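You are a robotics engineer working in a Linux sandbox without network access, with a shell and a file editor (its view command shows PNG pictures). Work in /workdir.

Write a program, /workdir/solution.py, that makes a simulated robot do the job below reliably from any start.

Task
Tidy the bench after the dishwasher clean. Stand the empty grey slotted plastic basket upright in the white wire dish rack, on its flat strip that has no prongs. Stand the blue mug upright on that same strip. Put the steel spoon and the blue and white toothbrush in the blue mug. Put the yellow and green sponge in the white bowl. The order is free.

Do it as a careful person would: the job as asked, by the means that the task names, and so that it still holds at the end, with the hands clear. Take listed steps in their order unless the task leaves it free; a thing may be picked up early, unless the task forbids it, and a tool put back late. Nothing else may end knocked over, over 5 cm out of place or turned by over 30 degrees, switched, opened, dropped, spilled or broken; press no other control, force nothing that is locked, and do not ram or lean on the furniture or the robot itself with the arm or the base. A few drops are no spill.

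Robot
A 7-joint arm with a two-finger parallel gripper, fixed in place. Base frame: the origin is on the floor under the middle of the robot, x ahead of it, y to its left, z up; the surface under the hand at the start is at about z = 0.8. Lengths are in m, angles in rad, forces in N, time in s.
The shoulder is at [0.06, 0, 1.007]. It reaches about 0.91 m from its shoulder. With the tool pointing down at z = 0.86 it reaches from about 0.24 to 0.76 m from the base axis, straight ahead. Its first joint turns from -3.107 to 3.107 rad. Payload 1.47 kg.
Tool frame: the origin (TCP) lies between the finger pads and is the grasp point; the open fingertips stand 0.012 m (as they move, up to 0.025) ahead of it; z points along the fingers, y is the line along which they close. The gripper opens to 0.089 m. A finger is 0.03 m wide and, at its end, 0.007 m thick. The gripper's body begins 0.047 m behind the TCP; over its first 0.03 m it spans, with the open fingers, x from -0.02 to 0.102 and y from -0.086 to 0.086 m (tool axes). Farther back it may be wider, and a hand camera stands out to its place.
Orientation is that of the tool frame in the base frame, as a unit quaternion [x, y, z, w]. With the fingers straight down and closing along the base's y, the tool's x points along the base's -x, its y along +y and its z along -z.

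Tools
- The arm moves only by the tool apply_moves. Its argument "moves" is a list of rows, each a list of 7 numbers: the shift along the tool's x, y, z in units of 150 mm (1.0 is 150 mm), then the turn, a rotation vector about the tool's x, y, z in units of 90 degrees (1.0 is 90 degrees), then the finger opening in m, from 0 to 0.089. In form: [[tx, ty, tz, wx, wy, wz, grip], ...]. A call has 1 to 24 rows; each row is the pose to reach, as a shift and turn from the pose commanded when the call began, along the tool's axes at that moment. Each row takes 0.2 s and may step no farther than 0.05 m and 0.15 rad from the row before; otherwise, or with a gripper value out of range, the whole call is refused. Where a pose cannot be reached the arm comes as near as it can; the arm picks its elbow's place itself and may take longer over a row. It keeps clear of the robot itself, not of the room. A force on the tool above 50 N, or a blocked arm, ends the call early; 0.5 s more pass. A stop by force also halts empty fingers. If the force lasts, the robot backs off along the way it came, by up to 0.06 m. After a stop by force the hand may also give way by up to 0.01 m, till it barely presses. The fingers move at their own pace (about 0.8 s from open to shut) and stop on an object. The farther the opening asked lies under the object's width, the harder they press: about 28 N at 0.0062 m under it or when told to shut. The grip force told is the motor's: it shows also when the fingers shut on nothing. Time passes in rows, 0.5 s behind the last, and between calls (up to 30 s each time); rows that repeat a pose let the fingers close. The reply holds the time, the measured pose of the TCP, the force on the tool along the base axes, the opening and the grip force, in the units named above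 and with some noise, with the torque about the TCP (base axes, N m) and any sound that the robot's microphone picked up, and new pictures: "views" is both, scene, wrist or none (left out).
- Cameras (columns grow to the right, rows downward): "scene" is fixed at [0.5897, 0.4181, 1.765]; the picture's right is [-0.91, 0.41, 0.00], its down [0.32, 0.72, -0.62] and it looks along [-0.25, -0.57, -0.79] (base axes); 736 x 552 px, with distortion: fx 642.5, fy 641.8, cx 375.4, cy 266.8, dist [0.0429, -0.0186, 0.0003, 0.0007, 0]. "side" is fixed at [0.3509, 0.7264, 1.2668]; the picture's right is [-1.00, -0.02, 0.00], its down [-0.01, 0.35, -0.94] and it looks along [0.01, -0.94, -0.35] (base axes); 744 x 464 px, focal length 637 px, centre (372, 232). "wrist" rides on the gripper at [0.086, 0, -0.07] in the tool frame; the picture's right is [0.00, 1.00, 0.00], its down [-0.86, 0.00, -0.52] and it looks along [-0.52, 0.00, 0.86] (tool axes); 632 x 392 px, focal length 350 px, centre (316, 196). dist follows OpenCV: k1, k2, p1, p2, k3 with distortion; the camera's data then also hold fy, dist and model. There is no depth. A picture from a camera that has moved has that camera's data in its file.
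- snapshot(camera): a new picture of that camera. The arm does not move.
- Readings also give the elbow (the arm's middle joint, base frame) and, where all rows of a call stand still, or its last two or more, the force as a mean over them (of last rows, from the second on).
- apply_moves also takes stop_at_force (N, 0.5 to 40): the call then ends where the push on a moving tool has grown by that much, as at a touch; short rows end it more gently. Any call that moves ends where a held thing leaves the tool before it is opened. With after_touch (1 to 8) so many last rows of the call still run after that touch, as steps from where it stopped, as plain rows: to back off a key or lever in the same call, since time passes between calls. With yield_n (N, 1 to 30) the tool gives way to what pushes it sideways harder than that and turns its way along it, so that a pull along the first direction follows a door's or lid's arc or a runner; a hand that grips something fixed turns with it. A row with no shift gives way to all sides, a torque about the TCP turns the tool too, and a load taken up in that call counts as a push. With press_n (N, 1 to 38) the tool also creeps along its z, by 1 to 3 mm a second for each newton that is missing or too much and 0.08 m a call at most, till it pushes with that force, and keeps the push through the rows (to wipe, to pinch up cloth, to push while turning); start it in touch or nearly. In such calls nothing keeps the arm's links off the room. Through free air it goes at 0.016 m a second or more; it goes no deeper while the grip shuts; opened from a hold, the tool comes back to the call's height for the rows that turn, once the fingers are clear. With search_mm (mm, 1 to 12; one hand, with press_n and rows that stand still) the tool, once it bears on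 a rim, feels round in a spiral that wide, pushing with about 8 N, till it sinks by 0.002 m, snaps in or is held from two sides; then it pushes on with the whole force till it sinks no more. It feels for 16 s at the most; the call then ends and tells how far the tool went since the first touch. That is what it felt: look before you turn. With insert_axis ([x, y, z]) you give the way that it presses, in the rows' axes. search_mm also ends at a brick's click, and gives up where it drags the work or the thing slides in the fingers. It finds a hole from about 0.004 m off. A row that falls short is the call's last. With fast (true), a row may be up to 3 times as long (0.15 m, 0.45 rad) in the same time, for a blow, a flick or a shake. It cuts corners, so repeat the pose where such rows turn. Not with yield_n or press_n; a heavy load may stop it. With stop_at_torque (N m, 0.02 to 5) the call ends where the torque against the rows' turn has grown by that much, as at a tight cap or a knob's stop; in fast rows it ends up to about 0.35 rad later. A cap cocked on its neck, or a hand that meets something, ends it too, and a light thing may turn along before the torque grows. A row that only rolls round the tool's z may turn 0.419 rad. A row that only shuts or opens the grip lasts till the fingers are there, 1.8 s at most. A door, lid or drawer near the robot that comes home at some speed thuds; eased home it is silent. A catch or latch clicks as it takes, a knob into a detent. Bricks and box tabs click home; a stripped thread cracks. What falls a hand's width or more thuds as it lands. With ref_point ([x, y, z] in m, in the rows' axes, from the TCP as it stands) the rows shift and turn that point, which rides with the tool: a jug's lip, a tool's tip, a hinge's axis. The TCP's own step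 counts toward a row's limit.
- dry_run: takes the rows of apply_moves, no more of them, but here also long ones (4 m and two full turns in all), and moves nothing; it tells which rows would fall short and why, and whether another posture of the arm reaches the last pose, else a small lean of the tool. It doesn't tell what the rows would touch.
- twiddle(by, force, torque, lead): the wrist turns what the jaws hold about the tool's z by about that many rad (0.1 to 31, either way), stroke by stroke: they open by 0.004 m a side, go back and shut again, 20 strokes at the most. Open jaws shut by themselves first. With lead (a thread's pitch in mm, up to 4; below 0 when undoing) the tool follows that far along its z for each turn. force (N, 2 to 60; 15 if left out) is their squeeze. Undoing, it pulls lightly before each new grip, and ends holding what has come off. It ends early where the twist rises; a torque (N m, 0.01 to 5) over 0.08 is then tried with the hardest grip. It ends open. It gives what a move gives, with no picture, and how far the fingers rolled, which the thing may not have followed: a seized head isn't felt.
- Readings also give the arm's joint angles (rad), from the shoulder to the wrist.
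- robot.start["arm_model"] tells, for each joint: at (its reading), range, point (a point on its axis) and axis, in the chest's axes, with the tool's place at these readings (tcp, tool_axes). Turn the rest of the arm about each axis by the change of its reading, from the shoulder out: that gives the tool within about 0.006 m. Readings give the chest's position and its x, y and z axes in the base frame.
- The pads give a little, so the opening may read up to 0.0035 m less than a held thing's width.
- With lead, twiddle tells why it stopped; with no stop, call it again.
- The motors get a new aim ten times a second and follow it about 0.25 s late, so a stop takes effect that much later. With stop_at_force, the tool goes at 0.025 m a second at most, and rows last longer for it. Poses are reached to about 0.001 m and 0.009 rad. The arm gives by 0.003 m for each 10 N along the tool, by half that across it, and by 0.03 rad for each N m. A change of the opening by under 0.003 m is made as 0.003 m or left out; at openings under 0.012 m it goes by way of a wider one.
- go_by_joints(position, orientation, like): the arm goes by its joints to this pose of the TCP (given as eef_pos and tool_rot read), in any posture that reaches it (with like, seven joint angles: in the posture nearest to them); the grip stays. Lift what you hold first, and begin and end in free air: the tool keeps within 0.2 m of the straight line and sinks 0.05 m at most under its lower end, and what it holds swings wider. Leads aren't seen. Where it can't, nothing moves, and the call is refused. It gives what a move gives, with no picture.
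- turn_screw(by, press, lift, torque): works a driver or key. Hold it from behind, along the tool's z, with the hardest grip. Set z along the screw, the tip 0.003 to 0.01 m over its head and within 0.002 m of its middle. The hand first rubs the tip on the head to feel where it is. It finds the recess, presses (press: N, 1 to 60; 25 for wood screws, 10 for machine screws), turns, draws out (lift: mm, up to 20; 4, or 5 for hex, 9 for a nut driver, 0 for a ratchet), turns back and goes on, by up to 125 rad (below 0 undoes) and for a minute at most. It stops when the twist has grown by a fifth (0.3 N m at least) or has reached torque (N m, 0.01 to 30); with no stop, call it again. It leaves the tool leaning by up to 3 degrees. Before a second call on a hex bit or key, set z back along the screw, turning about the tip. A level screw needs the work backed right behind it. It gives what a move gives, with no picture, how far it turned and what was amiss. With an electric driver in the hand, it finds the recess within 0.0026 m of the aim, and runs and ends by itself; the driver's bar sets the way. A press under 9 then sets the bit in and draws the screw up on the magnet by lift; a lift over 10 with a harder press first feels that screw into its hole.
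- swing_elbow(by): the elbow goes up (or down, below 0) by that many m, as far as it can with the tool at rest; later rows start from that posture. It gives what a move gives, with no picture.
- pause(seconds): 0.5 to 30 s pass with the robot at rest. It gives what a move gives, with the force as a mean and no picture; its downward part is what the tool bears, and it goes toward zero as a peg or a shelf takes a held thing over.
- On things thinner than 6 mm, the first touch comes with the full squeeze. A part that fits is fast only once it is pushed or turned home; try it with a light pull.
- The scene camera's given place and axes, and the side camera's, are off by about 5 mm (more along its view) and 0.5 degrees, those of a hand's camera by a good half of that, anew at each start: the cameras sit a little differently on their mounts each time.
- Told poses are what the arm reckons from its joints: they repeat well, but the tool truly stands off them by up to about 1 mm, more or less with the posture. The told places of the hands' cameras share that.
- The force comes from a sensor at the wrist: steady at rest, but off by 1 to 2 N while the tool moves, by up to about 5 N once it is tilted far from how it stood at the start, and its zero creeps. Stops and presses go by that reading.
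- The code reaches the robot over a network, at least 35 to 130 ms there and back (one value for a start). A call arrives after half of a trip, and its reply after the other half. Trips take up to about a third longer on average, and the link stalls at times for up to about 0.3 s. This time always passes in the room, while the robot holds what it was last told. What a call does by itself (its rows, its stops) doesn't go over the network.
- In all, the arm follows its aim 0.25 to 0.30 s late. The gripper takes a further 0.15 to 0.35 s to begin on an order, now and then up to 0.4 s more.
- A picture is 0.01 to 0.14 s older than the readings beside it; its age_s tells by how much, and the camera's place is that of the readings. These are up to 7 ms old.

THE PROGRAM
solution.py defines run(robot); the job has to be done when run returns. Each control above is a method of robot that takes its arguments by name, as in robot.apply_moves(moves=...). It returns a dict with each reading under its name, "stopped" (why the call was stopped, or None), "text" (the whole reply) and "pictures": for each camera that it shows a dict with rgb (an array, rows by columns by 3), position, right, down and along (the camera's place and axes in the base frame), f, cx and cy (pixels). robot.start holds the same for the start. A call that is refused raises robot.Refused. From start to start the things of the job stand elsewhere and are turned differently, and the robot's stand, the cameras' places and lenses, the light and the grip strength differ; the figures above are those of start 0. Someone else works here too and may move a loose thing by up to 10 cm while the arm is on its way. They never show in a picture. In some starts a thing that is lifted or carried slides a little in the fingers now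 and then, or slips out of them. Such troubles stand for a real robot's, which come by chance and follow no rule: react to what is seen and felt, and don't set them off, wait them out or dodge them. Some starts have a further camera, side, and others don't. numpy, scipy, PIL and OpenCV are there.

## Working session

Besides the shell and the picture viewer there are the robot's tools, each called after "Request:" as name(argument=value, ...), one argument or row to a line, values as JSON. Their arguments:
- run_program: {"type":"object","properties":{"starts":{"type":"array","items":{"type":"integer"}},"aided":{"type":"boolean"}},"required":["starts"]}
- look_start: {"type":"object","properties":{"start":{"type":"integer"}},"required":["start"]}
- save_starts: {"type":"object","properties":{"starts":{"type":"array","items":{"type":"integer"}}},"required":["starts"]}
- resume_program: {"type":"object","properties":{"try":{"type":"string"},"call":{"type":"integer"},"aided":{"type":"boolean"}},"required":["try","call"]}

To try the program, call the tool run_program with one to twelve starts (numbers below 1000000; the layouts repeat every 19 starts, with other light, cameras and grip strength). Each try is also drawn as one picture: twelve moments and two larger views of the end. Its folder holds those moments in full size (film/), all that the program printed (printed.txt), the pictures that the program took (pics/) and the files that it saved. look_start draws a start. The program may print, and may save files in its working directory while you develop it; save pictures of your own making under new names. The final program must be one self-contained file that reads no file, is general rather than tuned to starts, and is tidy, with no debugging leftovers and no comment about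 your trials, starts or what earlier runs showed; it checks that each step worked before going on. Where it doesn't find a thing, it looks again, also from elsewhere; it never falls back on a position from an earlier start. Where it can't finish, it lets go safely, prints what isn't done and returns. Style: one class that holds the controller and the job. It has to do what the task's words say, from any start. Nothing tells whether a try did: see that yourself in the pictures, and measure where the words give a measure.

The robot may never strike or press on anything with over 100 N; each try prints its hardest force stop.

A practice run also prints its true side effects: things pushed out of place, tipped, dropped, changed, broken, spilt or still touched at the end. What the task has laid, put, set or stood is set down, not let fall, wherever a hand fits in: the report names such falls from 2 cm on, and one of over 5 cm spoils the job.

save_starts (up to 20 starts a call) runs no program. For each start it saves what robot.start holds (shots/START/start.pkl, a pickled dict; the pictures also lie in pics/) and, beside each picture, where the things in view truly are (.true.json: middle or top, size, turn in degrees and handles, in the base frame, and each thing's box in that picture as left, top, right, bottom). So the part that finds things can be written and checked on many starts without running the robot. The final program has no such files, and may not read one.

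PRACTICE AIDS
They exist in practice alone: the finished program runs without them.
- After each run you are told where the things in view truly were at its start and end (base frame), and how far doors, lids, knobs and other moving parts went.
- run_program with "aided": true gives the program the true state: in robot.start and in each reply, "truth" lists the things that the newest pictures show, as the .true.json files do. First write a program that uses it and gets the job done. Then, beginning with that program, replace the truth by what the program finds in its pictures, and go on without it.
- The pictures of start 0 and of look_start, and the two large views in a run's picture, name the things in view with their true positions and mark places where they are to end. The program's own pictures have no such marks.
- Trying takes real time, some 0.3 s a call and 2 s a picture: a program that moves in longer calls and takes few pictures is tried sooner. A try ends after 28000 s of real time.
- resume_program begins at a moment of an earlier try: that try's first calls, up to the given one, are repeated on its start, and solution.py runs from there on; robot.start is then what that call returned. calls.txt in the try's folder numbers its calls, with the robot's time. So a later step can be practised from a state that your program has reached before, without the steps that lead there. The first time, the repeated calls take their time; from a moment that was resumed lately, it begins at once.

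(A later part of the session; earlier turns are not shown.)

```bash
cd /workdir && sed -n 1,340p src/c_job.py
```

```text
class BenchTidier:
    """The arm's controller and the job."""

    def __init__(self, robot):
        self.robot = robot
        self.state = robot.start
        self.opening = WIDE
        self.holding = None     # the name of the thing in the fingers
        self.trail = []         # the poses passed since it was gripped
        self.known = {}         # the spot where each thing was last seen or put
        self.overview = classify(robot.start["pictures"]["scene"])
        self.bare = bare_bench(self.overview)   # where some picture has shown the bench's wood
        self.view = None        # the hand camera's latest picture
        self.camera_error = 0   # how far that camera sits ahead of its told place
        self.slots = None       # where the basket and the mug go along the strip
        self.leans = {}         # the way each utensil leans in the mug
        self.delivered = set()  # the things that the hand has set down at their places
        self.failed = []        # grasp poses that met something or caught nothing

    # ---- The arm's kinematics

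    def forward(self, joints):
        """The tool's place and axes, and each joint's point and axis, at these joint angles."""
        model = self.robot.start["arm_model"]
        points, spins = np.array(model["point"]), np.array(model["axis"])
        turns = Rotation.from_rotvec(spins * (joints - model["at"])[:, None]).as_matrix()
        turn, shift = np.eye(3), np.array(self.robot.start["chest position"])
        for i, point in enumerate(points.copy()):
            points[i], spins[i] = turn @ point + shift, turn @ spins[i]
            shift = shift + turn @ (point - turns[i] @ point)
            turn = turn @ turns[i]
        return turn @ model["tcp"] + shift, turn @ np.transpose(model["tool_axes"]), points, spins

    def follow(self, joints, pose, free=np.ones(7)):
        """The joint angles that reach a nearby pose with the least motion, or None."""
        goal = axes(pose)
        for _ in range(8):
            place, turn, points, spins = self.forward(joints)
            error = np.r_[pose[:3] - place, Rotation.from_matrix(goal @ turn.T).as_rotvec()]
            if np.linalg.norm(error) < 0.002:
                return joints
            jacobian = np.vstack([np.cross(spins, place - points).T, spins.T]) * free
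            damped = jacobian @ jacobian.T + 1e-4 * np.eye(6)
            joints = joints + jacobian.T @ np.linalg.solve(damped, error)
        return None

    def posture(self, pose):
        """The joint angles with the elbow straight up at a pose, or None."""
        polar = to_polar(pose)
        joints = np.array([polar[0], 0, 0, 1.6, 0, 1.55, -polar[3]])
        place, turn = self.forward(joints)[:2]
        for step in between(pose_from(place, Rotation.from_matrix(turn)), pose, 0.1, 0.3):
            joints = self.follow(joints, step, free=np.array([1, 1, 0, 1, 1, 1, 1]))
            if joints is None:
                return None
        return joints

    def reachable(self, route, strained):
        """Whether the arm can follow a route with its wrist bent and its elbow in front."""
        span, bend = (0.645, 0.15) if strained else (0.636, 0.3)
        if any(stretch(pose) > span or abs(to_polar(pose)[3]) > MAX_TWIST for pose in route):
            return False
        joints = self.posture(route[0])
        for start, goal in zip(route, route[1:]):
            for pose in between(start, goal, 0.06, 0.2):
                joints = None if joints is None else self.follow(joints, pose)
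                if joints is None or not (joints[1] > -0.75 and joints[3] < 3.13
                                          and bend < joints[5] < 2.6 and abs(joints[6]) < 3.11):
                    return False
        return True

    def feasible(self, plans, strained=False):
        """The routes of the (cost, route) plans that the arm can follow, cheapest first."""
        for _, route in sorted(plans, key=lambda plan: plan[0]):
            if not any(alike(route[1], grasp) for grasp in self.failed) and self.reachable(route, strained):
                yield route

    def best(self, plans):
        """The cheapest route that the arm follows with ease, or failing that at its limits."""
        for route in itertools.chain(self.feasible(plans), self.feasible(plans, strained=True)):
            return route
        raise RuntimeError("no way within the arm's reach")

    # ---- Moving

    def here(self):
        return pose_from(self.state["eef_pos"], Rotation.from_quat(self.state["tool_rot"]))

    def send(self, poses, **options):
        """One call of apply_moves through the poses; returns why it stopped, if it did."""
        start = self.here()
        turn = axes(start)
        rows = [[*((pose[:3] - start[:3]) @ turn / 0.15),
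                 *(Rotation.from_matrix(turn.T @ axes(pose)).as_rotvec() / (np.pi / 2)),
                 self.opening] for pose in poses]
        self.state = self.robot.apply_moves(moves=np.array(rows).tolist(), **options)
        reached = np.argmin([np.linalg.norm(pose[:3] - self.here()[:3]) for pose in poses])
        self.trail += poses[:reached + 1]
        if self.holding and (not self.gripped() or "left the tool" in (self.state["stopped"] or "")):
            name, self.holding = self.holding, None
            raise RuntimeError(f"the {name} slipped from the fingers")
        return self.state["stopped"]

    def move(self, *goals, step=0.03):
        """Goes through free air, by way of each of the goals."""
        turn = min(0.14, 5 * step)
        poses, start = [], self.here()
        for goal in goals:
            poses += between(start, goal, step, turn)
            start = goal
        for first in range(0, len(poses), 24):
            rows = poses[first:first + 24]
            stopped = self.send(rows)
            if stopped or np.linalg.norm(self.here()[:3] - rows[-1][:3]) > 0.012:
                raise RuntimeError(f"the arm stopped short ({stopped})")

    def feel(self, goal, step=0.005, force=5):
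        """Goes slowly toward the goal; returns whether something was touched on the way."""
        while True:
            poses = between(self.here(), goal, step, 0.03)
            if self.send(poses[:24], stop_at_force=force):
                return True
            if len(poses) <= 24:
                return False

    def fingers(self, opening):
        self.opening = opening
        self.send([self.here()] * 3)

    def gripped(self):
        return self.state["gripper_width"] > self.opening + 0.001

    def grip(self, name, opening, widths):
        self.fingers(opening)
        if not (self.gripped() and widths[0] < self.state["gripper_width"] < widths[1]):
            self.failed.append(self.here())
            raise RuntimeError(f"the fingers missed the {name}")
        self.holding, self.trail = name, [self.here()]
        self.delivered.discard(name)

    def release(self, opening):
        self.holding = None
        self.fingers(opening)

    def straighten(self):
        """Brings the elbow back up where it has drifted aside."""
        pose = self.here()
        joints = self.posture(pose)
        if joints is not None and np.abs(joints - self.state["joint angles"]).max() > 0.3:
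            self.by_joints(pose, joints)

    def by_joints(self, pose, joints):
        self.state = self.robot.go_by_joints(
            position=pose[:3].tolist(), like=joints.tolist(),
            orientation=Rotation.from_matrix(axes(pose)).as_quat().tolist())

    def travel(self, goal):
        """Takes the empty hand to a pose, over everything on the bench."""
        start = self.here()
        route = [eased(at_height(pose, max(pose[2], CLEAR))) for pose in (start, goal)]
        middle = (to_polar(route[0]) + to_polar(route[1])) / 2
        if abs(to_polar(start)[3] - to_polar(goal)[3]) > 1 or abs(start[4] - goal[4]) > 0.6:
            route.insert(1, eased(from_polar(np.r_[middle[0], np.clip(middle[1], 0.36, 0.55), middle[2:4], 0, 0])))
        self.move(*route, step=0.04)
        self.straighten()
        self.move(goal)

    # ---- Looking

    def picture(self, camera):
        """A new picture with its class maps."""
        view = classify(self.robot.snapshot(camera=camera)["pictures"][camera])
        if camera == "wrist":
            view["position"] = view["position"] + self.camera_error * np.array(view["along"])
        return view

    def look(self, camera="wrist"):
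        """A new view of the bench, without the fingers."""
        view = self.picture(camera)
        if camera == "wrist":
            view = self.view = masked(view, *finger_outlines(self.here(), self.state["gripper_width"]))
        self.bare = np.maximum(self.bare, bare_bench(view))
        return view

    def support(self, point):
        """The height that a thing's foot has at a place: in the rack, in the bowl or on the bench."""
        if "rack" in self.known and all(np.abs(relative(point, self.known["rack"])[:2]) < [0.19, 0.14]):
            return BENCH + RACK_FLOOR
        if "bowl" in self.known and apart(point, self.known["bowl"]) < 0.05:
            return BENCH + BOWL_FLOOR
        return BENCH

    def matches(self, name, view, centre, span):
        """The matches for a thing in a view, as (score, spot), best first."""
        if name in UTENSILS and "rack" in self.known:
            view = masked(view, placed(OUTLINES["rack"], self.known["rack"]))
        height = (lambda point: BENCH) if name in ("rack", "bowl") else self.support
        level = height(centre) if span < 0.2 else BENCH
        found = search(name, [view], np.r_[centre[:2], level], span, cell=0.004 if span < 0.5 else 0.005)
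        found = [refine(name, [view], np.r_[spot[:2], height(spot), spot[3]]) for _, spot in found]
        return sorted(found, key=lambda entry: -entry[0])

    def see(self, name, near, lenience=1.0):
        """Looks for a thing near a place with the hand's camera; returns its spot or None."""
        score, spot = self.matches(name, self.look(), near, 0.13)[0]
        return spot if score * lenience > SURE[name] else None

    def view_of(self, spot, height=1.1):
        """A pose from which the hand's camera looks down on a spot."""
        far = radius(spot)
        distance = np.clip(far - 0.04, 0.33, 0.66)
        pitch = np.radians(31) + np.arctan2(far - distance - 0.04, height + 0.1 - spot[2])
        pitch = min(pitch, np.interp(distance, [0.33, 0.45], np.radians([8, 45])))
        return from_polar([azimuth(spot), distance, height, 0, pitch, 0])

    def guesses(self, name):
        """Places worth a close look: the last spot, then what other viewpoints suggest."""
        if name in self.known:
            yield self.known[name]
        for camera in ("scene", "side"):
            if camera in self.robot.start["pictures"]:
                score, spot = self.matches(name, self.look(camera), WORKSPACE, 0.7)[0]
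                if score > 0.9 * SURE[name] and radius(spot) < 0.9:
                    yield spot
        for distance, turn in itertools.product((0.55, 0.3), np.radians([-20, 15, -55, 50])):
            centre = np.r_[(SHOULDER + distance * heading(turn))[:2], BENCH]
            self.travel(self.view_of(centre, height=1.16))
            score, spot = self.matches(name, self.look(), centre, 0.3)[0]
            if score > 0.9 * SURE[name]:
                yield spot

    def find(self, name):
        """Finds a thing and leaves the hand's camera looking down on it."""
        for spot in self.guesses(name):
            for _ in range(3):
                self.travel(self.view_of(spot))
                guess, spot = spot, self.see(name, spot)
                if spot is None:
                    break
                if apart(spot, guess) < 0.04:
                    self.known[name] = spot
                    return spot
        self.known.pop(name, None)
        raise LookupError(f"the {name} is nowhere to be seen")

    def find_rack(self):
        """Finds the rack, and from its known size how far off the hand's camera sits."""
        rack, along = self.find("rack"), np.array(self.view["along"])
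        rivals = [rack + np.r_[wires * WIRE_PITCH * heading(rack[3]), 0] for wires in (-1, 0, 1)]
        _, rack = max((refine("rack", [self.view], spot) for spot in rivals), key=lambda entry: entry[0])
        error = (BENCH - rack[2]) / along[2]
        self.known["rack"] = rack + np.r_[error * along, 0]
        self.camera_error += error

    def survey(self):
        """Notes what the fixed camera shows clearly, as first guesses and as things to avoid."""
        for name in ("rack", "bowl", "basket", "mug", "sponge", "toothbrush"):
            score, spot = self.matches(name, self.overview, WORKSPACE, 0.7)[0]
            if score > SURE[name]:
                self.known[name] = spot

    # ---- Picking and placing

    def obstacles(self, *but):
        """Points on the outlines of all things of the job but these."""
        points = [placed(OUTLINES[name], spot) for name, spot in self.known.items() if name not in but]
        if "mug" in self.known:
            points += [placed(OUTLINES["leaning"], [*self.known["mug"][:3], yaw]) for yaw in self.leans.values()]
        return np.vstack(points)

    def skyline(self, name, start, goal):
        """The height of the tallest thing that a carried one has to pass over."""
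        way = np.array(between(np.r_[start[:3], 0, 0, 0], np.r_[goal[:3], 0, 0, 0], 0.03, np.pi))
        others = self.obstacles(name)
        return others[cdist(others[:, :2], way[:, :2]).min(axis=1) < 0.06, 2].max(initial=start[2])

    def covered(self, points):
        """For each point, 1 if no picture has shown bare bench under it."""
        cells = np.round((points - GRID[0, 0])[:, :2] / GRID_STEP).astype(int)
        return 1 - self.bare[tuple(np.clip(cells, 0, len(GRID) - 1).T)]

    def overhang(self, pose):
        """A cost for a pose that may bring the hand's camera down on something unknown."""
        camera = line((0.06, 0, -0.06), (0.11, 0, -0.06), step=0.01)
        points = beside(camera, [0, 0.025, 0]) @ axes(pose).T + pose[:3]
        taken = np.minimum(*(sample([view], points[None])[0, :, COOL] for view in (self.view, self.overview)))
        return 3 * taken.mean()

    def still_at(self, name, spot, lenience):
        """Looks again from nearer by; returns the better spot, or None if the thing seems moved."""
        seen = self.see(name, spot, lenience)
        if seen is None or apart(seen, spot) > 0.02:
            return None
        turn = 0 if name == "mug" else turn_between(name, spot, seen)
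        return np.r_[seen[:3], spot[3] + turn] if abs(turn) < 0.25 else None

    def approach(self, name, plan, opening, short=0.0):
        """Brings the open fingers round a thing, to so far short of the grasp; returns the route on."""
        steady = False
        for _ in range(4):
            spot = self.known[name]
            hover, grasp, *rest = plan(spot)
            self.opening = WIDE
            self.travel(hover)
            seen = self.still_at(name, spot, lenience=1.15)
            if seen is not None:
                grasp = np.r_[placed(relative(grasp, spot), seen), grasp[3] + seen[3] - spot[3], grasp[4:]]
            if steady or seen is not None:
                self.opening = opening
                self.reach_in(name, grasp, backed(grasp, 0.05))
                if steady or self.still_at(name, seen, lenience=1.7) is not None:
                    self.reach_in(name, grasp, shifted(grasp, [0, 0, short]))
                    return [grasp, *rest]
                self.move(hover)
            self.opening = WIDE
            steady = apart(self.find(name), spot) < 0.008
        raise RuntimeError(f"the {name} does not stay where it was seen")

    def reach_in(self, name, grasp, pose):
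        if self.feel(pose):
            self.failed.append(grasp)
            raise RuntimeError(f"the hand met something on its way to the {name}")

    def check_unmoved(self, name):
        """Stops the step if the thing that the hand is heading for shows clearly at another place."""
        seen = self.see(name, self.known[name], lenience=0.85)
        if seen is not None and apart(seen, self.known[name]) > 0.02:
            self.known[name] = seen
            raise RuntimeError(f"the {name} has been moved")

    def set_down(self, pose, opening, beyond=0.012):
        """Lowers the held thing until it stands, expected at this pose, and lets it go."""
        if not self.feel(shifted(pose, [0, 0, 0.008])):
            self.feel(shifted(pose, [0, 0, -beyond]), step=0.002)
        self.release(opening)

    def withdraw(self, up, back):
        """Draws the fingers off a thing that they have let go, and opens them."""
        pose = self.here()
        self.move(eased(shifted(backed(pose, back), [0, 0, up])), step=0.015)
```

```bash
cd /workdir && sed -n 340,670p src/c_job.py; cat src/z_aided.py
```

```text
        self.move(eased(shifted(backed(pose, back), [0, 0, up])), step=0.015)
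        self.fingers(WIDE)

    def recover(self):
        """Takes a held thing back the way it came, sets it down, and brings the hand clear."""
        if self.holding:
            origin, *way = self.trail
            with contextlib.suppress(RuntimeError, self.robot.Refused):
                self.move(*[pose for pose in way[::-1] if pose[2] > origin[2] + 0.028])
            if self.holding:
                with contextlib.suppress(RuntimeError, self.robot.Refused):
                    self.feel(at_height(self.here(), origin[2] - 0.003), step=0.003)
        with contextlib.suppress(RuntimeError, self.robot.Refused):
            self.release(min(WIDE, self.state["gripper_width"] + 0.025))
            self.withdraw(0.06, 0.04)

    # ---- The job

    def choose_slots(self):
        """Shares the strip out: the mug at the end that is easier to reach, the basket beside it."""
        ends = [abs(radius(self.on_strip(along)) - 0.58) for along in (-0.14, 0.14)]
        self.slots = {"mug": -0.142, "basket": 0.04} if ends[0] < ends[1] else {"mug": 0.118, "basket": -0.062}

    def on_strip(self, along):
        return placed([along, -STRIP, RACK_FLOOR], self.known["rack"])

    def plan_basket(self, spot):
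        along = self.slots["basket"]
        handle = [0, 0, BASKET_HANDLE - 0.003]
        others = self.obstacles("basket")
        # It enters the rack over the near half of the strip, unless it stands in it already.
        entry = self.on_strip(along if self.support(spot) > BENCH else -0.6 * along)
        high = self.skyline("basket", spot, entry) + BASKET_HANDLE + 0.035
        plans = []
        for pitch, grasp_turn, set_turn in itertools.product(np.radians([0, 15, 25, 30, 35, 40, 45]), (0, np.pi), (0, np.pi)):
            grasp = np.r_[spot[:3] + handle, spot[3] + grasp_turn, pitch, 0]
            down = np.r_[self.on_strip(along) + handle, self.known["rack"][3] + set_turn, pitch, 0]
            over = np.r_[entry[:2], high, down[3:]]
            route = [eased(shifted(grasp, [0, 0, 0.12])), grasp, shifted(grasp, [0, 0, 0.03]),
                     eased(at_height(grasp, high)), eased(over), shifted(down, [0, 0, 0.04]), down]
            cost = pitch + 0.3 * abs(to_polar(grasp)[3] - to_polar(down)[3]) + 20 * max(stretch(down) - 0.61, 0)
            plans.append((cost + crowding(grasp, 0.06, others), route))
        return self.best(plans)

    def stand_basket(self):
        grasp, *carry, down = self.approach("basket", self.plan_basket, 0.06)
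        self.grip("basket", 0, (0.004, 0.02))
        self.move(*carry)
        self.set_down(down, 0.05)
        self.delivered.add("basket")
        self.known["basket"] = np.r_[self.on_strip(self.slots["basket"]), down[3]]
        self.withdraw(0.03, 0.07)

    def plan_mug(self, spot):
        rack, along = self.known["rack"], self.slots["mug"]
        others = self.obstacles("mug")
        inward = 0 if along < 0 else np.pi
        high = self.skyline("mug", spot, self.on_strip(along)) + MUG_HEIGHT + 0.03
        plans = []
        for pitch, pinch, side, handle in itertools.product(
                np.radians([0, 12, 24]), np.radians(np.arange(45, 316, 15)), (1, -1), np.radians([-30, 0, 20, 40])):
            goal = np.r_[self.on_strip(along), rack[3] + inward - np.sign(along) * handle]
            rim = (MUG_RADIUS - 0.004) * heading(pinch) + [0, 0, MUG_HEIGHT - 0.018]
            grasp, down = (np.r_[placed(rim, s), s[3] + pinch + side * np.pi / 2, pitch, 0] for s in (spot, goal))
            route = [eased(shifted(grasp, [0, 0, 0.12])), grasp, shifted(grasp, [0, 0, 0.03]),
                     eased(at_height(grasp, high)), eased(at_height(down, high)), shifted(down, [0, 0, 0.05]), down]
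            twists = to_polar(grasp)[3], to_polar(down)[3]
            cost = (pitch + 0.2 * abs(twists[0] - twists[1]) + 0.1 * abs(twists[0]) + 0.5 * abs(handle - np.radians(30))
                    + 0.3 * abs(np.sin(pinch)) + 20 * max(stretch(down) - 0.61, 0))
            plans.append((cost + crowding(grasp, 0.04, others) + crowding(down, 0.03, others), route))
        return self.best(plans)

    def stand_mug(self):
        grasp, *carry, inside, down = self.approach("mug", self.plan_mug, 0.04)
        self.grip("mug", 0, (0.002, 0.016))
        self.move(*carry)
        if self.feel(inside):
            raise RuntimeError("the mug met something above the rack's floor")
        self.set_down(down, 0.03)
        self.delivered.add("mug")
        self.known["mug"] = np.r_[self.on_strip(self.slots["mug"]), self.known["mug"][3] + down[3] - grasp[3]]
        self.withdraw(0.07, 0.0)

    def utensil_picks(self, spot, ways):
        """Plans for pinching a lying utensil in any of the (along, turn, pitch, roll) ways."""
        others = self.obstacles(*UTENSILS)
        for along, turn, pitch, roll in ways:
            polar = to_polar(np.r_[placed([along, 0, 0], spot), spot[3] + turn, pitch, roll])
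            polar[3] = np.clip(polar[3], 0.01 - MAX_TWIST, MAX_TWIST - 0.01)
            grasp = shifted(backed(from_polar(polar), TIP - 0.006), [0, 0, 0.006 + 0.02 * abs(roll) + 0.015 * pitch])
            if min(clearance(backed(grasp, by), 0.032, others) for by in (0, 0.04)) > 0.003:
                cost = 8 * abs(roll) + 2 * pitch + 5 * abs(along - 0.025) + crowding(grasp, 0.032, others, 0.015)
                yield cost, [eased(backed(grasp, 0.12)), grasp, eased(backed(grasp, 0.02))]

    def upright_pick(self, name, spot):
        """The pick after which a utensil can be stood in the mug, or None if it is hemmed in."""
        ways = itertools.product([HALF_UTENSIL - UTENSILS[name]], [np.pi], [0], np.radians([0, -4, 4]))
        return next(self.feasible(self.utensil_picks(spot, ways)), None)

    def clutter(self, point):
        """A cost for a place that is not in the middle of bare bench."""
        zone = np.vstack([ring(r, 0, 16) for r in (0.05, 0.1, 0.15)]) + [*point[:2], BENCH]
        nearest = np.linalg.norm(self.obstacles(*UTENSILS)[:, :2] - point[:2], axis=1).min()
        return 4 * self.covered(zone).mean() + 15 * max(0.2 - nearest, 0)

    def plan_shift(self, name, spot):
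        """A way to pinch a hemmed-in utensil anywhere along it and lay it on free bench."""
        ways = itertools.product((0, -0.03, 0.025, -0.07), (0, np.pi), np.radians([0, 20, 40]),
                                 np.radians(np.arange(-36, 37, 12)))
        others = self.obstacles(*UTENSILS)
        for hover, grasp, _ in itertools.islice(self.feasible(self.utensil_picks(spot, ways)), 4):
            plans = []
            for distance, yaw in itertools.product((0.07, 0.12, 0.17), np.radians(np.arange(0, 360, 30))):
                way = distance * heading(yaw)
                shaft = placed(OUTLINES[name], spot)
                gap = min(min(cdist(shaft + k * way, others).min(), clearance(shifted(grasp, k * way), 0.02, others))
                          for k in (0.25, 0.5, 0.75, 1))
                route = [hover, grasp, shifted(grasp, [0, 0, 0.008]), shifted(grasp, way + [0, 0, 0.008])]
                plans.append((self.clutter(spot[:3] + way) + 4 * distance + 300 * max(0.02 - gap, 0), route))
            for route in self.feasible(plans):
                if self.upright_pick(name, spot + np.r_[route[3][:3] - route[2][:3], 0]) is not None:
                    return route
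        raise RuntimeError(f"the {name} lies where the fingers cannot get at it")

    def utensil_insertions(self, name, pick):
        """Plans for lowering an upright utensil into the mug and leaning it on the rim."""
        mug = self.known["mug"]
        others = self.obstacles(*UTENSILS)
        entry = 0.012 if self.leans else 0.003      # a second utensil goes in behind the first
        for twist, pitch in itertools.product(np.radians(np.arange(-100, 101, 10)), np.radians([72, 66])):
            yaw = azimuth(mug) + twist
            route = [holding_at(mug[:3] - back * heading(yaw) + [0, 0, z], lower_end(UTENSILS[name]), yaw, tilt)
                     for back, z, tilt in ((0.003, MUG_HEIGHT + 0.04, UPRIGHT), (entry, MUG_HEIGHT - 0.02, UPRIGHT),
                                           (0.02, MUG_FLOOR, pitch))]
            cost = abs(abs(twist) - np.radians(50)) + 0.2 * abs(twist - to_polar(pick[-1])[3]) - pitch
            yield cost + crowding(route[-1], 0.035, others, 0.02), route

    def hazard(self, name, route, margin):
        """A cost for taking a utensil along a route near other things or low over unknown ones."""
        others = self.obstacles(*UTENSILS)
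        shaft = line((-UTENSILS[name], 0, TIP), (2 * HALF_UTENSIL - UTENSILS[name], 0, TIP), step=0.02)
        path = [pose for start, goal in zip(route, route[1:]) for pose in between(start, goal, 0.04, 0.4)]
        swept = np.vstack([shaft @ axes(pose).T + pose[:3] for pose in path])
        gap = min(cdist(swept, others).min(), *(clearance(pose, 0.01, others) for pose in path))
        return 200 * max(margin - gap, 0) + 0.1 * self.covered(swept[swept[:, 2] < BENCH + 0.1]).sum()

    def utensil_raisings(self, name, pick, over):
        """Plans for raising a utensil upright low over bare bench, since a level one may drop."""
        lifted = pick[-1]
        for swing, distance in itertools.product(np.radians(np.arange(-40, 41, 10)), (0.44, 0.5, 0.56)):
            upright = from_polar([azimuth(lifted) + swing, distance, BENCH + UTENSILS[name] + 0.07,
                                  to_polar(over)[3], UPRIGHT, 0])
            risk = self.clutter(upright[:3] + 0.04 * heading(upright[3])) + 2 * apart(lifted, upright)
            for turned, tilted, rise in ((0.5, 0.5, 0), (0.75, 0.3, 0), (1, 0, 0), (0.1, 0, 0.1)):
                a, b = to_polar(lifted), to_polar(upright)
                share = [0.6, 0.6, 0.2 + 0.6 * tilted, turned, tilted, 1]
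                middle = shifted(from_polar(a + (b - a) * share), [0, 0, rise])
                hazard = self.hazard(name, [lifted, middle, upright], 0.02)
                yield risk + hazard - tilted + 5 * rise, [*pick, middle, upright]

    def utensil_crossings(self, name, upright, over):
        """Plans for taking an upright utensil to just over the mug, no higher than it has to go."""
        a, b = to_polar(upright), to_polar(over)
        for rise, share in itertools.product((0, 0.08), (0, 0.3, 0.6)):
            route = [upright, at_height(from_polar(a + (b - a) * share), over[2] + rise),
                     shifted(over, [0, 0, rise]), over]
            yield self.hazard(name, route, 0.03) + 10 * rise - share, route

    def plan_utensil(self, name, spot):
        pick = self.upright_pick(name, spot)
        if pick is None:
            raise RuntimeError(f"the {name} is hemmed in")
        for over, *inside in itertools.islice(self.feasible(self.utensil_insertions(name, pick)), 4):
            for *raising, upright in itertools.islice(self.feasible(self.utensil_raisings(name, pick, over)), 6):
                for crossing in self.feasible(self.utensil_crossings(name, upright, over)):
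                    return raising + crossing + inside
        raise RuntimeError(f"no way to take the {name} to the mug")

    def touch_bench(self, grasp):
        """Feels for the bench with the fingertips, so that they reach as low as they can."""
        self.feel(shifted(grasp, [0, 0, -0.008]), step=0.0015, force=3)

    def pinch_utensil(self, name, plan):
        """Takes a utensil off the bench by its plan; returns the rest of the route."""
        grasp, *rest = self.approach(name, lambda spot: plan(name, spot), 0.032, short=0.006)
        self.touch_bench(grasp)
        if abs(grasp[5]) > 0.1:
            self.fingers(0.018)
            self.touch_bench(grasp)
        self.grip(name, 0, (0.001, 0.017))
        return rest

    def shift_utensil(self, name):
        lifted, moved = self.pinch_utensil(name, self.plan_shift)
        pose = self.here()
        way = moved[:3] - lifted[:3]
        self.move(shifted(pose, [0, 0, 0.008]))
        self.feel(shifted(pose, way + [0, 0, 0.008]))
        self.set_down(at_height(self.here(), pose[2]), 0.032, beyond=0.002)
        self.known[name] = self.known[name] + np.r_[self.here()[:2] - pose[:2], 0, 0]
        self.withdraw(0.02, 0.07)

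    def seat(self, name):
        """How far the held utensil has slid and swung in the fingers."""
        if name == "toothbrush":
            return toothbrush_seat(self.picture("wrist"), self.here())
        # A spoon that has rolled onto its edge hangs with its bowl ahead of the fingers.
        return 0.0, 0.11 if self.state["gripper_width"] < 0.006 else 0.0

    def put_utensil(self, name):
        if self.upright_pick(name, self.find(name)) is None:
            self.shift_utensil(name)
            self.find(name)
        *carry, over, inside, down = self.pinch_utensil(name, self.plan_utensil)
        self.move(*carry)
        seat = self.seat(name)
        self.lower_utensil(name, *(reseated(pose, UTENSILS[name], *seat) for pose in (over, inside, down)))

    def lower_utensil(self, name, over, inside, down):
        self.move(over)
        if self.feel(inside, force=4):
            raise RuntimeError(f"the {name} met the mug's rim")
        touched = self.feel(down, force=4)
        for aside in (0.012, -0.012):
            if self.here()[2] > down[2] + 0.022:
                goal = shifted(down, aside * axes(down)[:, 1])
                self.feel(at_height(goal, self.here()[2] + 0.012), force=4)
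                touched = self.feel(goal, force=4)
        if not touched:
            self.feel(shifted(self.here(), [0, 0, -0.015]), step=0.002, force=4)
        self.release(0.035)
        self.leans[name] = down[3]
        self.known.pop(name, None)
        self.withdraw(0.02, 0.07)
        self.move(np.r_[self.here()[:2], CLEAR, down[3], np.radians(30), 0])

    def plan_sponge(self, spot):
        bowl = self.known["bowl"]
        others = self.obstacles("sponge")
        high = self.skyline("sponge", spot, bowl) + 0.09
        plans = []
        for turn, pitch, twist in itertools.product((0, np.pi), np.radians([0, 15, 30]), np.radians([0, -20, 20])):
            grasp = eased(np.r_[spot[:3] + [0, 0, 0.03], spot[3] + turn, pitch, 0])
            down = eased(np.r_[bowl[:3] - 0.008 * heading(azimuth(bowl)) + [0, 0, BOWL_FLOOR + 0.03],
                               azimuth(bowl) + twist, grasp[4], 0])
            route = [eased(shifted(grasp, [0, 0, 0.12])), grasp, eased(at_height(grasp, high)),
                     eased(at_height(down, high)), down]
            cost = pitch + abs(twist) + 1.5 * abs(down[4] - grasp[4]) + abs(grasp[5]) + 0.1 * abs(to_polar(grasp)[3])
            plans.append((cost + crowding(grasp, WIDE, others) + self.overhang(grasp), route))
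        return self.best(plans)

    def put_sponge(self):
        grasp, *carry, down = self.approach("sponge", self.plan_sponge, WIDE)
        self.grip("sponge", 0.042, (0.035, 0.07))
        self.move(*carry, step=0.02)
        self.check_unmoved("bowl")
        self.set_down(down, 0.072, beyond=0.005)
        self.delivered.add("sponge")
        self.known["sponge"] = self.known["bowl"] + [0, 0, BOWL_FLOOR, 0]
        self.withdraw(0.04, 0.06)

    def stands_on_strip(self, name):
        self.find_rack()
        if self.slots is None:
            self.choose_slots()
        spot = self.find(name)
        along, across, _ = relative(spot, self.known["rack"])
        aligned = name == "mug" or abs(turn_between(name, spot, self.known["rack"])) < 0.25
        other = "basket" if name == "mug" else "mug"
        leaves_room = other in self.delivered or abs(along - self.slots[other]) > 0.155
        on_strip = abs(across + STRIP) < 0.035 and abs(along) < 0.18
        return name in self.delivered and on_strip and aligned and leaves_room

    def stands_in_mug(self, name):
        """Seen from above, a utensil breaks up the mug's even floor; the toothbrush shows blue."""
        mug = self.find("mug")
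        floor = np.vstack([ring(r, MUG_HEIGHT - 0.01) for r in np.arange(0.003, 0.022, 0.003)])
        mouth = np.vstack([floor, ring(0.025, MUG_HEIGHT), ring(0.029, MUG_HEIGHT)])
        light = sample([self.view], placed(floor, mug)[None])[0, :, LIGHT]
        blue = sample([self.view], placed(mouth, mug)[None])[0, :, BLUE]
        if name not in self.leans:
            return False
        return blue.mean() > 0.04 if name == "toothbrush" else np.ptp(np.percentile(light, [10, 90])) > 0.58

    def lies_in_bowl(self, name):
        bowl = self.find("bowl")
        return apart(self.find(name), bowl) < 0.04 and name in self.delivered

    def ensure(self, check, step):
        """Does a step until its check holds; returns what stood in the way, or None."""
        trouble = None
        for attempt in range(ATTEMPTS + 1):
            try:
                if check():
                    return None
                trouble = trouble or "it did not end up there"
                if attempt < ATTEMPTS:
                    step()
            except LookupError as error:
                return str(error)
            except (RuntimeError, self.robot.Refused) as error:
                trouble = str(error)
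                self.recover()
        return trouble

    def tidy(self):
        self.survey()
        pose = from_polar([azimuth(self.here()), 0.45, 1.2, 0, np.radians(31), 0])
        self.by_joints(pose, self.posture(pose))
        jobs = {
            "the basket on the rack's strip": (lambda: self.stands_on_strip("basket"), self.stand_basket),
            "the mug on the rack's strip": (lambda: self.stands_on_strip("mug"), self.stand_mug),
            "the sponge in the bowl": (lambda: self.lies_in_bowl("sponge"), self.put_sponge),
            "the spoon in the mug": (lambda: self.stands_in_mug("spoon"), lambda: self.put_utensil("spoon")),
            "the toothbrush in the mug": (lambda: self.stands_in_mug("toothbrush"), lambda: self.put_utensil("toothbrush")),
        }
        for _ in range(2):
            self.failed = []
            troubles = {job: self.ensure(*parts) for job, parts in jobs.items()}
        with contextlib.suppress(RuntimeError, self.robot.Refused):
            self.travel(from_polar([0, 0.42, 1.2, 0, 0.3, 0]))
        for job, trouble in troubles.items():
            if trouble:
                print(f"Not done: {job} ({trouble}).")


def run(robot):
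    BenchTidier(robot).tidy()

import pickle
NAMES = {'cutlery basket': 'basket', 'drainer': 'rack', 'used mug': 'mug', 'spoon': 'spoon', 'toothbrush': 'toothbrush', 'sponge': 'sponge', 'used cereal bowl': 'bowl'}
def true_spots(things):
    out = {}
    for t in things:
        n = NAMES.get(t['name'])
        if not n: continue
        if n == 'sponge':
            c = np.array(t['corners']); e = max((c[1] - c[0])[:2], (c[2] - c[1])[:2], key=np.linalg.norm)
            out[n] = np.r_[t['centre'][:2], t['centre'][2] - .016, np.arctan2(e[1], e[0]) % np.pi]; continue
        y = np.radians(t['yaw'])
        if n == 'rack': out[n] = np.r_[(np.array(t['top']) + STRIP * heading(y + np.pi / 2))[:2], .8, y]; continue
        p = np.r_[t['centre'][:2], max(t['foot_top_z'][0], .8)]
        if n == 'mug': p -= .019 * heading(y)
        if n == 'basket': y += np.pi / 2
        if n == 'toothbrush': y += np.pi; p[2] = .8
        out[n] = np.r_[p, y]
    return out
class Aided(BenchTidier):
    """Logs only; the truth is never used to act."""
    def note(self, *a):
        print(f'[{len(self.robot.log)} t={self.state["time"]:.0f}]', *a)
    def recover(self):
        self.note('TROUBLE', sys.exc_info()[1], '|', self.state.get('stopped'), self.here().round(3)); self.robot.snapshot(camera='scene')
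        super().recover()
    def matches(self, name, view, centre, span):
        found = super().matches(name, view, centre, span)
        last = self.robot.log[-1][2] if self.robot.log else self.robot.start
        t = true_spots(last.get('truth') or []).get(name)
        e = '' if t is None else f'err {apart(t, found[0][1])*1000:.0f}mm {np.degrees(turn_between(name, t, found[0][1])):.0f}deg'
        self.note('match', name, span, f'{found[0][0]:.2f}', found[0][1].round(3), e, f'z={self.here()[2]:.2f}')
        return found
    def grip(self, *a):
        try: super().grip(*a)
        finally: self.note('grip', a[0], self.state['gripper_width'], self.state['grip_force'])
    def feel(self, goal, **k):
        t = super().feel(goal, **k)
        self.note('feel', self.holding, t, (self.here() - goal)[:3].round(4), self.state['wrist_force'], self.state['gripper_width'])
        return t
    def seat(self, name):
        r = super().seat(name)
        last = next(x[2] for x in self.robot.log[::-1] if x[2].get('truth'))
        t = [t for t in last['truth'] if NAMES.get(t['name']) == name]
        self.note('seat', name, f'{r[0]*1000:.0f}mm {np.degrees(r[1]):.0f}deg', 'true', t and ((np.array(t[0]['centre']) - self.here()[:3]) @ axes(self.here()), t[0]['tilt']), self.state['gripper_width'])
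        return r
    def release(self, o):
        if self.holding: self.note('release', self.holding, self.here().round(3))
        super().release(o)
class Logged:
    def __init__(self, robot):
        self.robot, self.start, self.Refused, self.log = robot, robot.start, robot.Refused, []
    def __getattr__(self, name):
        def call(**k):
            r = getattr(self.robot, name)(**k)
            self.log.append((name, k, {a: b for a, b in r.items() if a != 'text'}))
            return r
        return call
import sys
def run(robot):
    sys.stdout = open('debug.txt', 'w', buffering=1)
    np.set_printoptions(precision=3, suppress=True)
    robot = Logged(robot)
    try: Aided(robot).tidy()
    finally: pickle.dump((robot.start, robot.log), open('log.pkl', 'wb'))
```

```bash
cd /workdir && ls runs/022_start66 runs/022_start66/pics | head -30; awk '/sponge|bowl/' runs/022_start66/debug.txt | cut -c1-200 | head -70
```

```text
runs/022_start66:
calls.txt
debug.txt
film
film.png
log.pkl
pics
printed.txt
solution.py

runs/022_start66/pics:
000_scene.json
000_scene.png
000_side.json
000_side.png
000_wrist.json
000_wrist.png
005_wrist.json
005_wrist.png
010_wrist.json
010_wrist.png
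014_wrist.json
014_wrist.png
016_wrist.json
016_wrist.png
031_wrist.json
031_wrist.png
035_wrist.json
035_wrist.png
038_wrist.json
[0 t=0] match bowl 0.7 0.77 [ 0.666  0.509  0.8   -0.011] err 2mm 0deg z=1.14
[0 t=0] match sponge 0.7 0.92 [ 0.443  0.486  0.8   -0.21 ] err 4mm 0deg z=1.14
[57 t=112] match bowl 0.13 0.99 [0.662 0.514 0.8   0.   ] err 6mm -0deg z=1.10
[60 t=114] match sponge 0.13 1.00 [ 0.438  0.492  0.8   -0.197] err 5mm 1deg z=1.10
[63 t=119] match sponge 0.13 1.00 [ 0.44   0.492  0.8   -0.197] err 5mm 1deg z=0.95
[65 t=123] match sponge 0.13 1.00 [ 0.438  0.492  0.8   -0.205] err 6mm 0deg z=0.88
[67 t=128] grip sponge 0.044 8.3
[69 t=133] match bowl 0.13 0.50 [ 0.664  0.515  0.8   -0.011] err 7mm 0deg z=0.95
[70 t=138] feel sponge False [-0.     0.    -0.001] [0.8, 0.1, 0.3] 0.0436
[71 t=140] feel sponge False [ 0.001 -0.     0.001] [1.3, 0.8, 2.3] 0.044
[71 t=140] release sponge [0.656 0.508 0.851 0.705 0.39  0.   ]
[78 t=150] match bowl 0.13 0.66 [0.659 0.512 0.8   0.074] err 6mm 0deg z=1.10
[81 t=152] match sponge 0.13 0.88 [0.681 0.548 0.825 1.009] err 10mm -10deg z=1.10
[84 t=156] match sponge 0.13 0.73 [0.681 0.551 0.825 0.988] err 14mm -11deg z=0.98
[86 t=160] match sponge 0.13 0.81 [0.675 0.55  0.825 1.192] err 13mm 0deg z=0.89
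[87 t=163] TROUBLE the hand met something on its way to the sponge | stopped in row 10: the force on the tool changed by as much as was asked; the commanded pose now lies on the row's line, as far alo
[94 t=171] match bowl 0.13 0.67 [0.653 0.518 0.8   0.063] err 7mm -0deg z=1.10
[97 t=173] match sponge 0.13 0.86 [0.685 0.555 0.825 0.968] err 15mm -1deg z=1.10
[104 t=180] match bowl 0.13 0.66 [0.653 0.519 0.8   0.068] err 7mm -0deg z=1.10
[107 t=182] match sponge 0.13 0.87 [0.683 0.554 0.825 0.886] err 13mm -6deg z=1.10
[114 t=189] match bowl 0.13 0.67 [ 0.653  0.519  0.8   -0.116] err 7mm 0deg z=1.10
[117 t=190] match sponge 0.13 0.87 [0.683 0.553 0.825 0.842] err 13mm -8deg z=1.10
[124 t=197] match bowl 0.13 0.67 [ 0.653  0.52   0.8   -0.111] err 7mm -0deg z=1.10
[127 t=199] match sponge 0.13 0.87 [0.683 0.553 0.825 0.873] err 13mm -7deg z=1.10
[200 t=318] match bowl 0.13 0.67 [0.654 0.519 0.8   0.074] err 7mm 0deg z=1.10
[203 t=320] match sponge 0.13 0.86 [0.684 0.555 0.825 0.968] err 15mm -1deg z=1.10
[207 t=324] match sponge 0.13 0.69 [0.689 0.549 0.825 2.552] err 14mm 89deg z=0.97
[210 t=328] match sponge 0.13 0.87 [0.682 0.552 0.825 0.857] err 12mm -8deg z=1.10
[213 t=331] match sponge 0.13 0.72 [0.68  0.554 0.825 1.006] err 13mm 1deg z=0.98
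[215 t=338] TROUBLE the hand met something on its way to the sponge | stopped in row 10: the force on the tool changed by as much as was asked; the commanded pose now lies on the row's line, as far al
[222 t=346] match bowl 0.13 0.67 [ 0.652  0.53   0.8   -0.037] err 7mm -0deg z=1.10
[225 t=348] match sponge 0.13 0.84 [0.685 0.562 0.825 0.786] err 13mm -4deg z=1.10
[228 t=351] match sponge 0.13 0.70 [0.688 0.56  0.825 0.706] err 13mm -9deg z=0.98
[230 t=356] match sponge 0.13 0.86 [0.688 0.558 0.825 0.667] err 11mm -11deg z=0.89
[231 t=358] TROUBLE the hand met something on its way to the sponge | stopped in row 9: the force on the tool changed by as much as was asked; the commanded pose now lies on the row's line, as far alo
[238 t=366] match bowl 0.13 0.69 [ 0.649  0.538  0.8   -0.016] err 6mm 0deg z=1.10
[241 t=368] match sponge 0.13 0.81 [0.685 0.569 0.825 0.714] err 13mm -2deg z=1.10
[248 t=374] match bowl 0.13 0.69 [ 0.649  0.538  0.8   -0.005] err 6mm -0deg z=1.10
[251 t=376] match sponge 0.13 0.81 [0.674 0.559 0.825 0.704] err 5mm -3deg z=1.10
```

```bash
cd /workdir && awk '/sponge|bowl/' runs/022_start72/debug.txt | cut -c1-200 | head -50; cat tmp/trace.py; cat tmp/sheet.py
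```

```text
[0 t=0] match bowl 0.7 0.70 [0.775 0.136 0.8   0.037] err 6mm 0deg z=1.21
[0 t=0] match sponge 0.7 0.91 [0.564 0.322 0.8   2.611] err 13mm -1deg z=1.21
[60 t=130] match bowl 0.13 0.97 [0.768 0.147 0.8   0.063] err 7mm -0deg z=1.10
[64 t=134] match sponge 0.13 1.00 [ 0.556  0.337  0.8   -0.477] err 5mm 2deg z=1.10
[67 t=138] match sponge 0.13 0.98 [0.556 0.334 0.8   2.615] err 2mm -1deg z=0.95
[69 t=142] match sponge 0.13 0.96 [0.553 0.338 0.8   2.626] err 7mm -0deg z=0.88
[71 t=147] grip sponge 0.0449 9.0
[73 t=152] match bowl 0.13 0.54 [0.77  0.147 0.8   0.037] err 7mm 0deg z=0.95
[74 t=156] feel sponge False [ 0.001 -0.001  0.001] [0.1, -0.3, 0.2] 0.0444
[75 t=159] feel sponge False [ 0. -0.  0.] [1.7, -0.4, 2.7] 0.0444
[75 t=159] release sponge [0.76  0.145 0.85  0.205 0.133 0.   ]
[81 t=167] match bowl 0.13 0.30 [ 0.772  0.148  0.8   -0.084] err 7mm 0deg z=1.10
[82 t=167] match bowl 0.7 0.80 [ 0.773  0.136  0.8   -0.011] err 6mm 0deg z=1.10
[85 t=169] match bowl 0.13 0.40 [0.769 0.148 0.8   0.068] err 7mm -0deg z=1.10
[86 t=169] match bowl 0.7 0.55 [ 0.766  0.164  0.8   -0.053] err 23mm -0deg z=1.10
[89 t=171] match bowl 0.13 0.23 [0.772 0.147 0.8   0.037] err 7mm 0deg z=1.10
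[92 t=175] match bowl 0.3 0.27 [ 0.661 -0.045  0.8   -0.005] err 215mm -0deg z=1.16
[95 t=178] match bowl 0.3 0.68 [0.764 0.146 0.8   0.   ] err 7mm 0deg z=1.16
[98 t=182] match bowl 0.13 0.28 [ 0.77   0.148  0.8   -0.068] err 7mm 0deg z=1.10
[102 t=190] match bowl 0.3 0.29 [ 0.475 -0.316  0.8   -0.032] err 543mm 0deg z=1.16
[107 t=200] match bowl 0.3 0.20 [0.17  0.578 0.8   0.032] err 742mm -0deg z=1.16
[111 t=206] match bowl 0.3 0.24 [0.327 0.032 0.8   0.021] err 455mm 0deg z=1.16
[115 t=210] match bowl 0.3 0.33 [ 0.438 -0.079  0.8   -0.063] err 398mm 0deg z=1.16
[119 t=216] match bowl 0.3 0.26 [ 0.085 -0.266  0.8   -0.032] err 796mm 0deg z=1.16
[123 t=223] match bowl 0.3 0.31 [ 0.213  0.361  0.8   -0.063] err 598mm 0deg z=1.16
[198 t=358] match bowl 0.7 0.80 [ 0.773  0.136  0.8   -0.011] err 6mm 0deg z=1.10
[201 t=364] match bowl 0.13 0.97 [0.767 0.148 0.8   0.037] err 7mm 0deg z=1.10
[204 t=366] match sponge 0.13 0.85 [0.606 0.081 0.8   2.962] err 8mm -1deg z=1.10
[207 t=368] match sponge 0.13 1.00 [0.6   0.083 0.8   2.988] err 6mm 1deg z=1.10
[210 t=372] match sponge 0.13 1.00 [0.598 0.08  0.8   2.944] err 3mm -2deg z=0.95
[212 t=376] match sponge 0.13 1.00 [ 0.596  0.081  0.8   -0.151] err 4mm 1deg z=0.88
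[214 t=380] grip sponge 0.0444 8.0
[216 t=384] match bowl 0.13 0.56 [ 0.77   0.147  0.8   -0.105] err 6mm -0deg z=0.96
[217 t=389] feel sponge False [0.001 0.001 0.   ] [0.8, 0.4, 0.0] 0.044
[218 t=391] feel sponge False [ 0.    -0.001  0.001] [1.8, 0.2, 2.3] 0.044
[218 t=391] release sponge [ 0.759  0.145  0.851  0.205  0.258 -0.004]
[225 t=400] match bowl 0.13 0.33 [0.77  0.149 0.8   0.   ] err 8mm 0deg z=1.10
[226 t=400] match bowl 0.7 0.81 [0.772 0.136 0.8   0.105] err 6mm 0deg z=1.10
[229 t=402] match bowl 0.13 0.40 [0.769 0.148 0.8   0.079] err 7mm -0deg z=1.10
[230 t=402] match bowl 0.7 0.55 [ 0.766  0.164  0.8   -0.053] err 23mm -0deg z=1.10
[233 t=404] match bowl 0.13 0.23 [0.772 0.146 0.8   0.032] err 6mm -0deg z=1.10
[236 t=408] match bowl 0.3 0.30 [ 0.453 -0.42   0.8    0.037] err 643mm 0deg z=1.16
[239 t=411] match bowl 0.3 0.69 [ 0.765  0.147  0.8   -0.005] err 7mm -0deg z=1.16
[242 t=414] match bowl 0.13 0.26 [ 0.772  0.145  0.8   -0.026] err 5mm 0deg z=1.10
[246 t=421] match bowl 0.3 0.27 [ 0.226 -0.734  0.8    0.   ] err 1029mm 0deg z=1.16
[251 t=430] match bowl 0.3 0.20 [0.174 0.575 0.8   0.084] err 737mm -0deg z=1.16
[255 t=436] match bowl 0.3 0.23 [0.233 0.04  0.8   0.016] err 545mm -0deg z=1.16
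[259 t=440] match bowl 0.3 0.36 [ 0.438 -0.079  0.8   -0.068] err 397mm 0deg z=1.16
[263 t=446] match bowl 0.3 0.26 [ 0.085 -0.266  0.8   -0.021] err 796mm -0deg z=1.16
[267 t=452] match bowl 0.3 0.32 [ 0.212  0.357  0.8   -0.058] err 597mm -0deg z=1.16
import sys; sys.path.insert(0,'tmp')
from data import *
np.set_printoptions(precision=3,suppress=True,linewidth=200)
st,log=pickle.load(open(sys.argv[1]+'/log.pkl','rb')); name=sys.argv[2]; a,b=int(sys.argv[3]),int(sys.argv[4])
last=st
for i,(n,k,r) in enumerate(log):
    if 'eef_pos' in r: last=r
    if not a<=i+1<=b: continue
    t=[t for t in r.get('truth',[]) if ns['NAMES'].get(t['name'])==name]
    R=Rotation.from_quat(last['tool_rot']); p=ns['pose_from'](last['eef_pos'],R)
    s=''
    if t: t=t[0]; s=f"{np.array(t['centre'])} yaw {t.get('yaw')} tilt {t.get('tilt')} in tool {R.inv().apply(np.array(t['centre'])-last['eef_pos'])}"
    print(i+1,n[:5],len(k.get('moves',[])),f"t={last['time']:.1f}",p[:5],f"w={last['gripper_width']:.4f} f={last['grip_force']:.0f}",s,(r.get('stopped') or '')[:45],r.get('sound',''))
import sys,pickle,cv2,numpy as np
st,log=pickle.load(open(sys.argv[1]+'/log.pkl','rb'))
a,b=(int(sys.argv[2]),int(sys.argv[3])) if len(sys.argv)>3 else (0,9999)
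W=int(sys.argv[4]) if len(sys.argv)>4 else 380
ims=[]
for i,(n,k,r) in enumerate(log):
    for c,p in r.get('pictures',{}).items():
        if a<=i+1<=b:
            im=cv2.resize(p['rgb'][:,:,::-1],(W,W*62//100),interpolation=cv2.INTER_AREA); cv2.putText(im,str(i+1),(3,16),0,.55,(0,0,255),2); ims.append(im)
n=max(1,1600//W)
while len(ims)%n: ims.append(ims[0]*0)
cv2.imwrite('tmp/a.jpg',np.vstack([np.hstack(ims[i:i+n]) for i in range(0,len(ims),n)]),[1,88])
```

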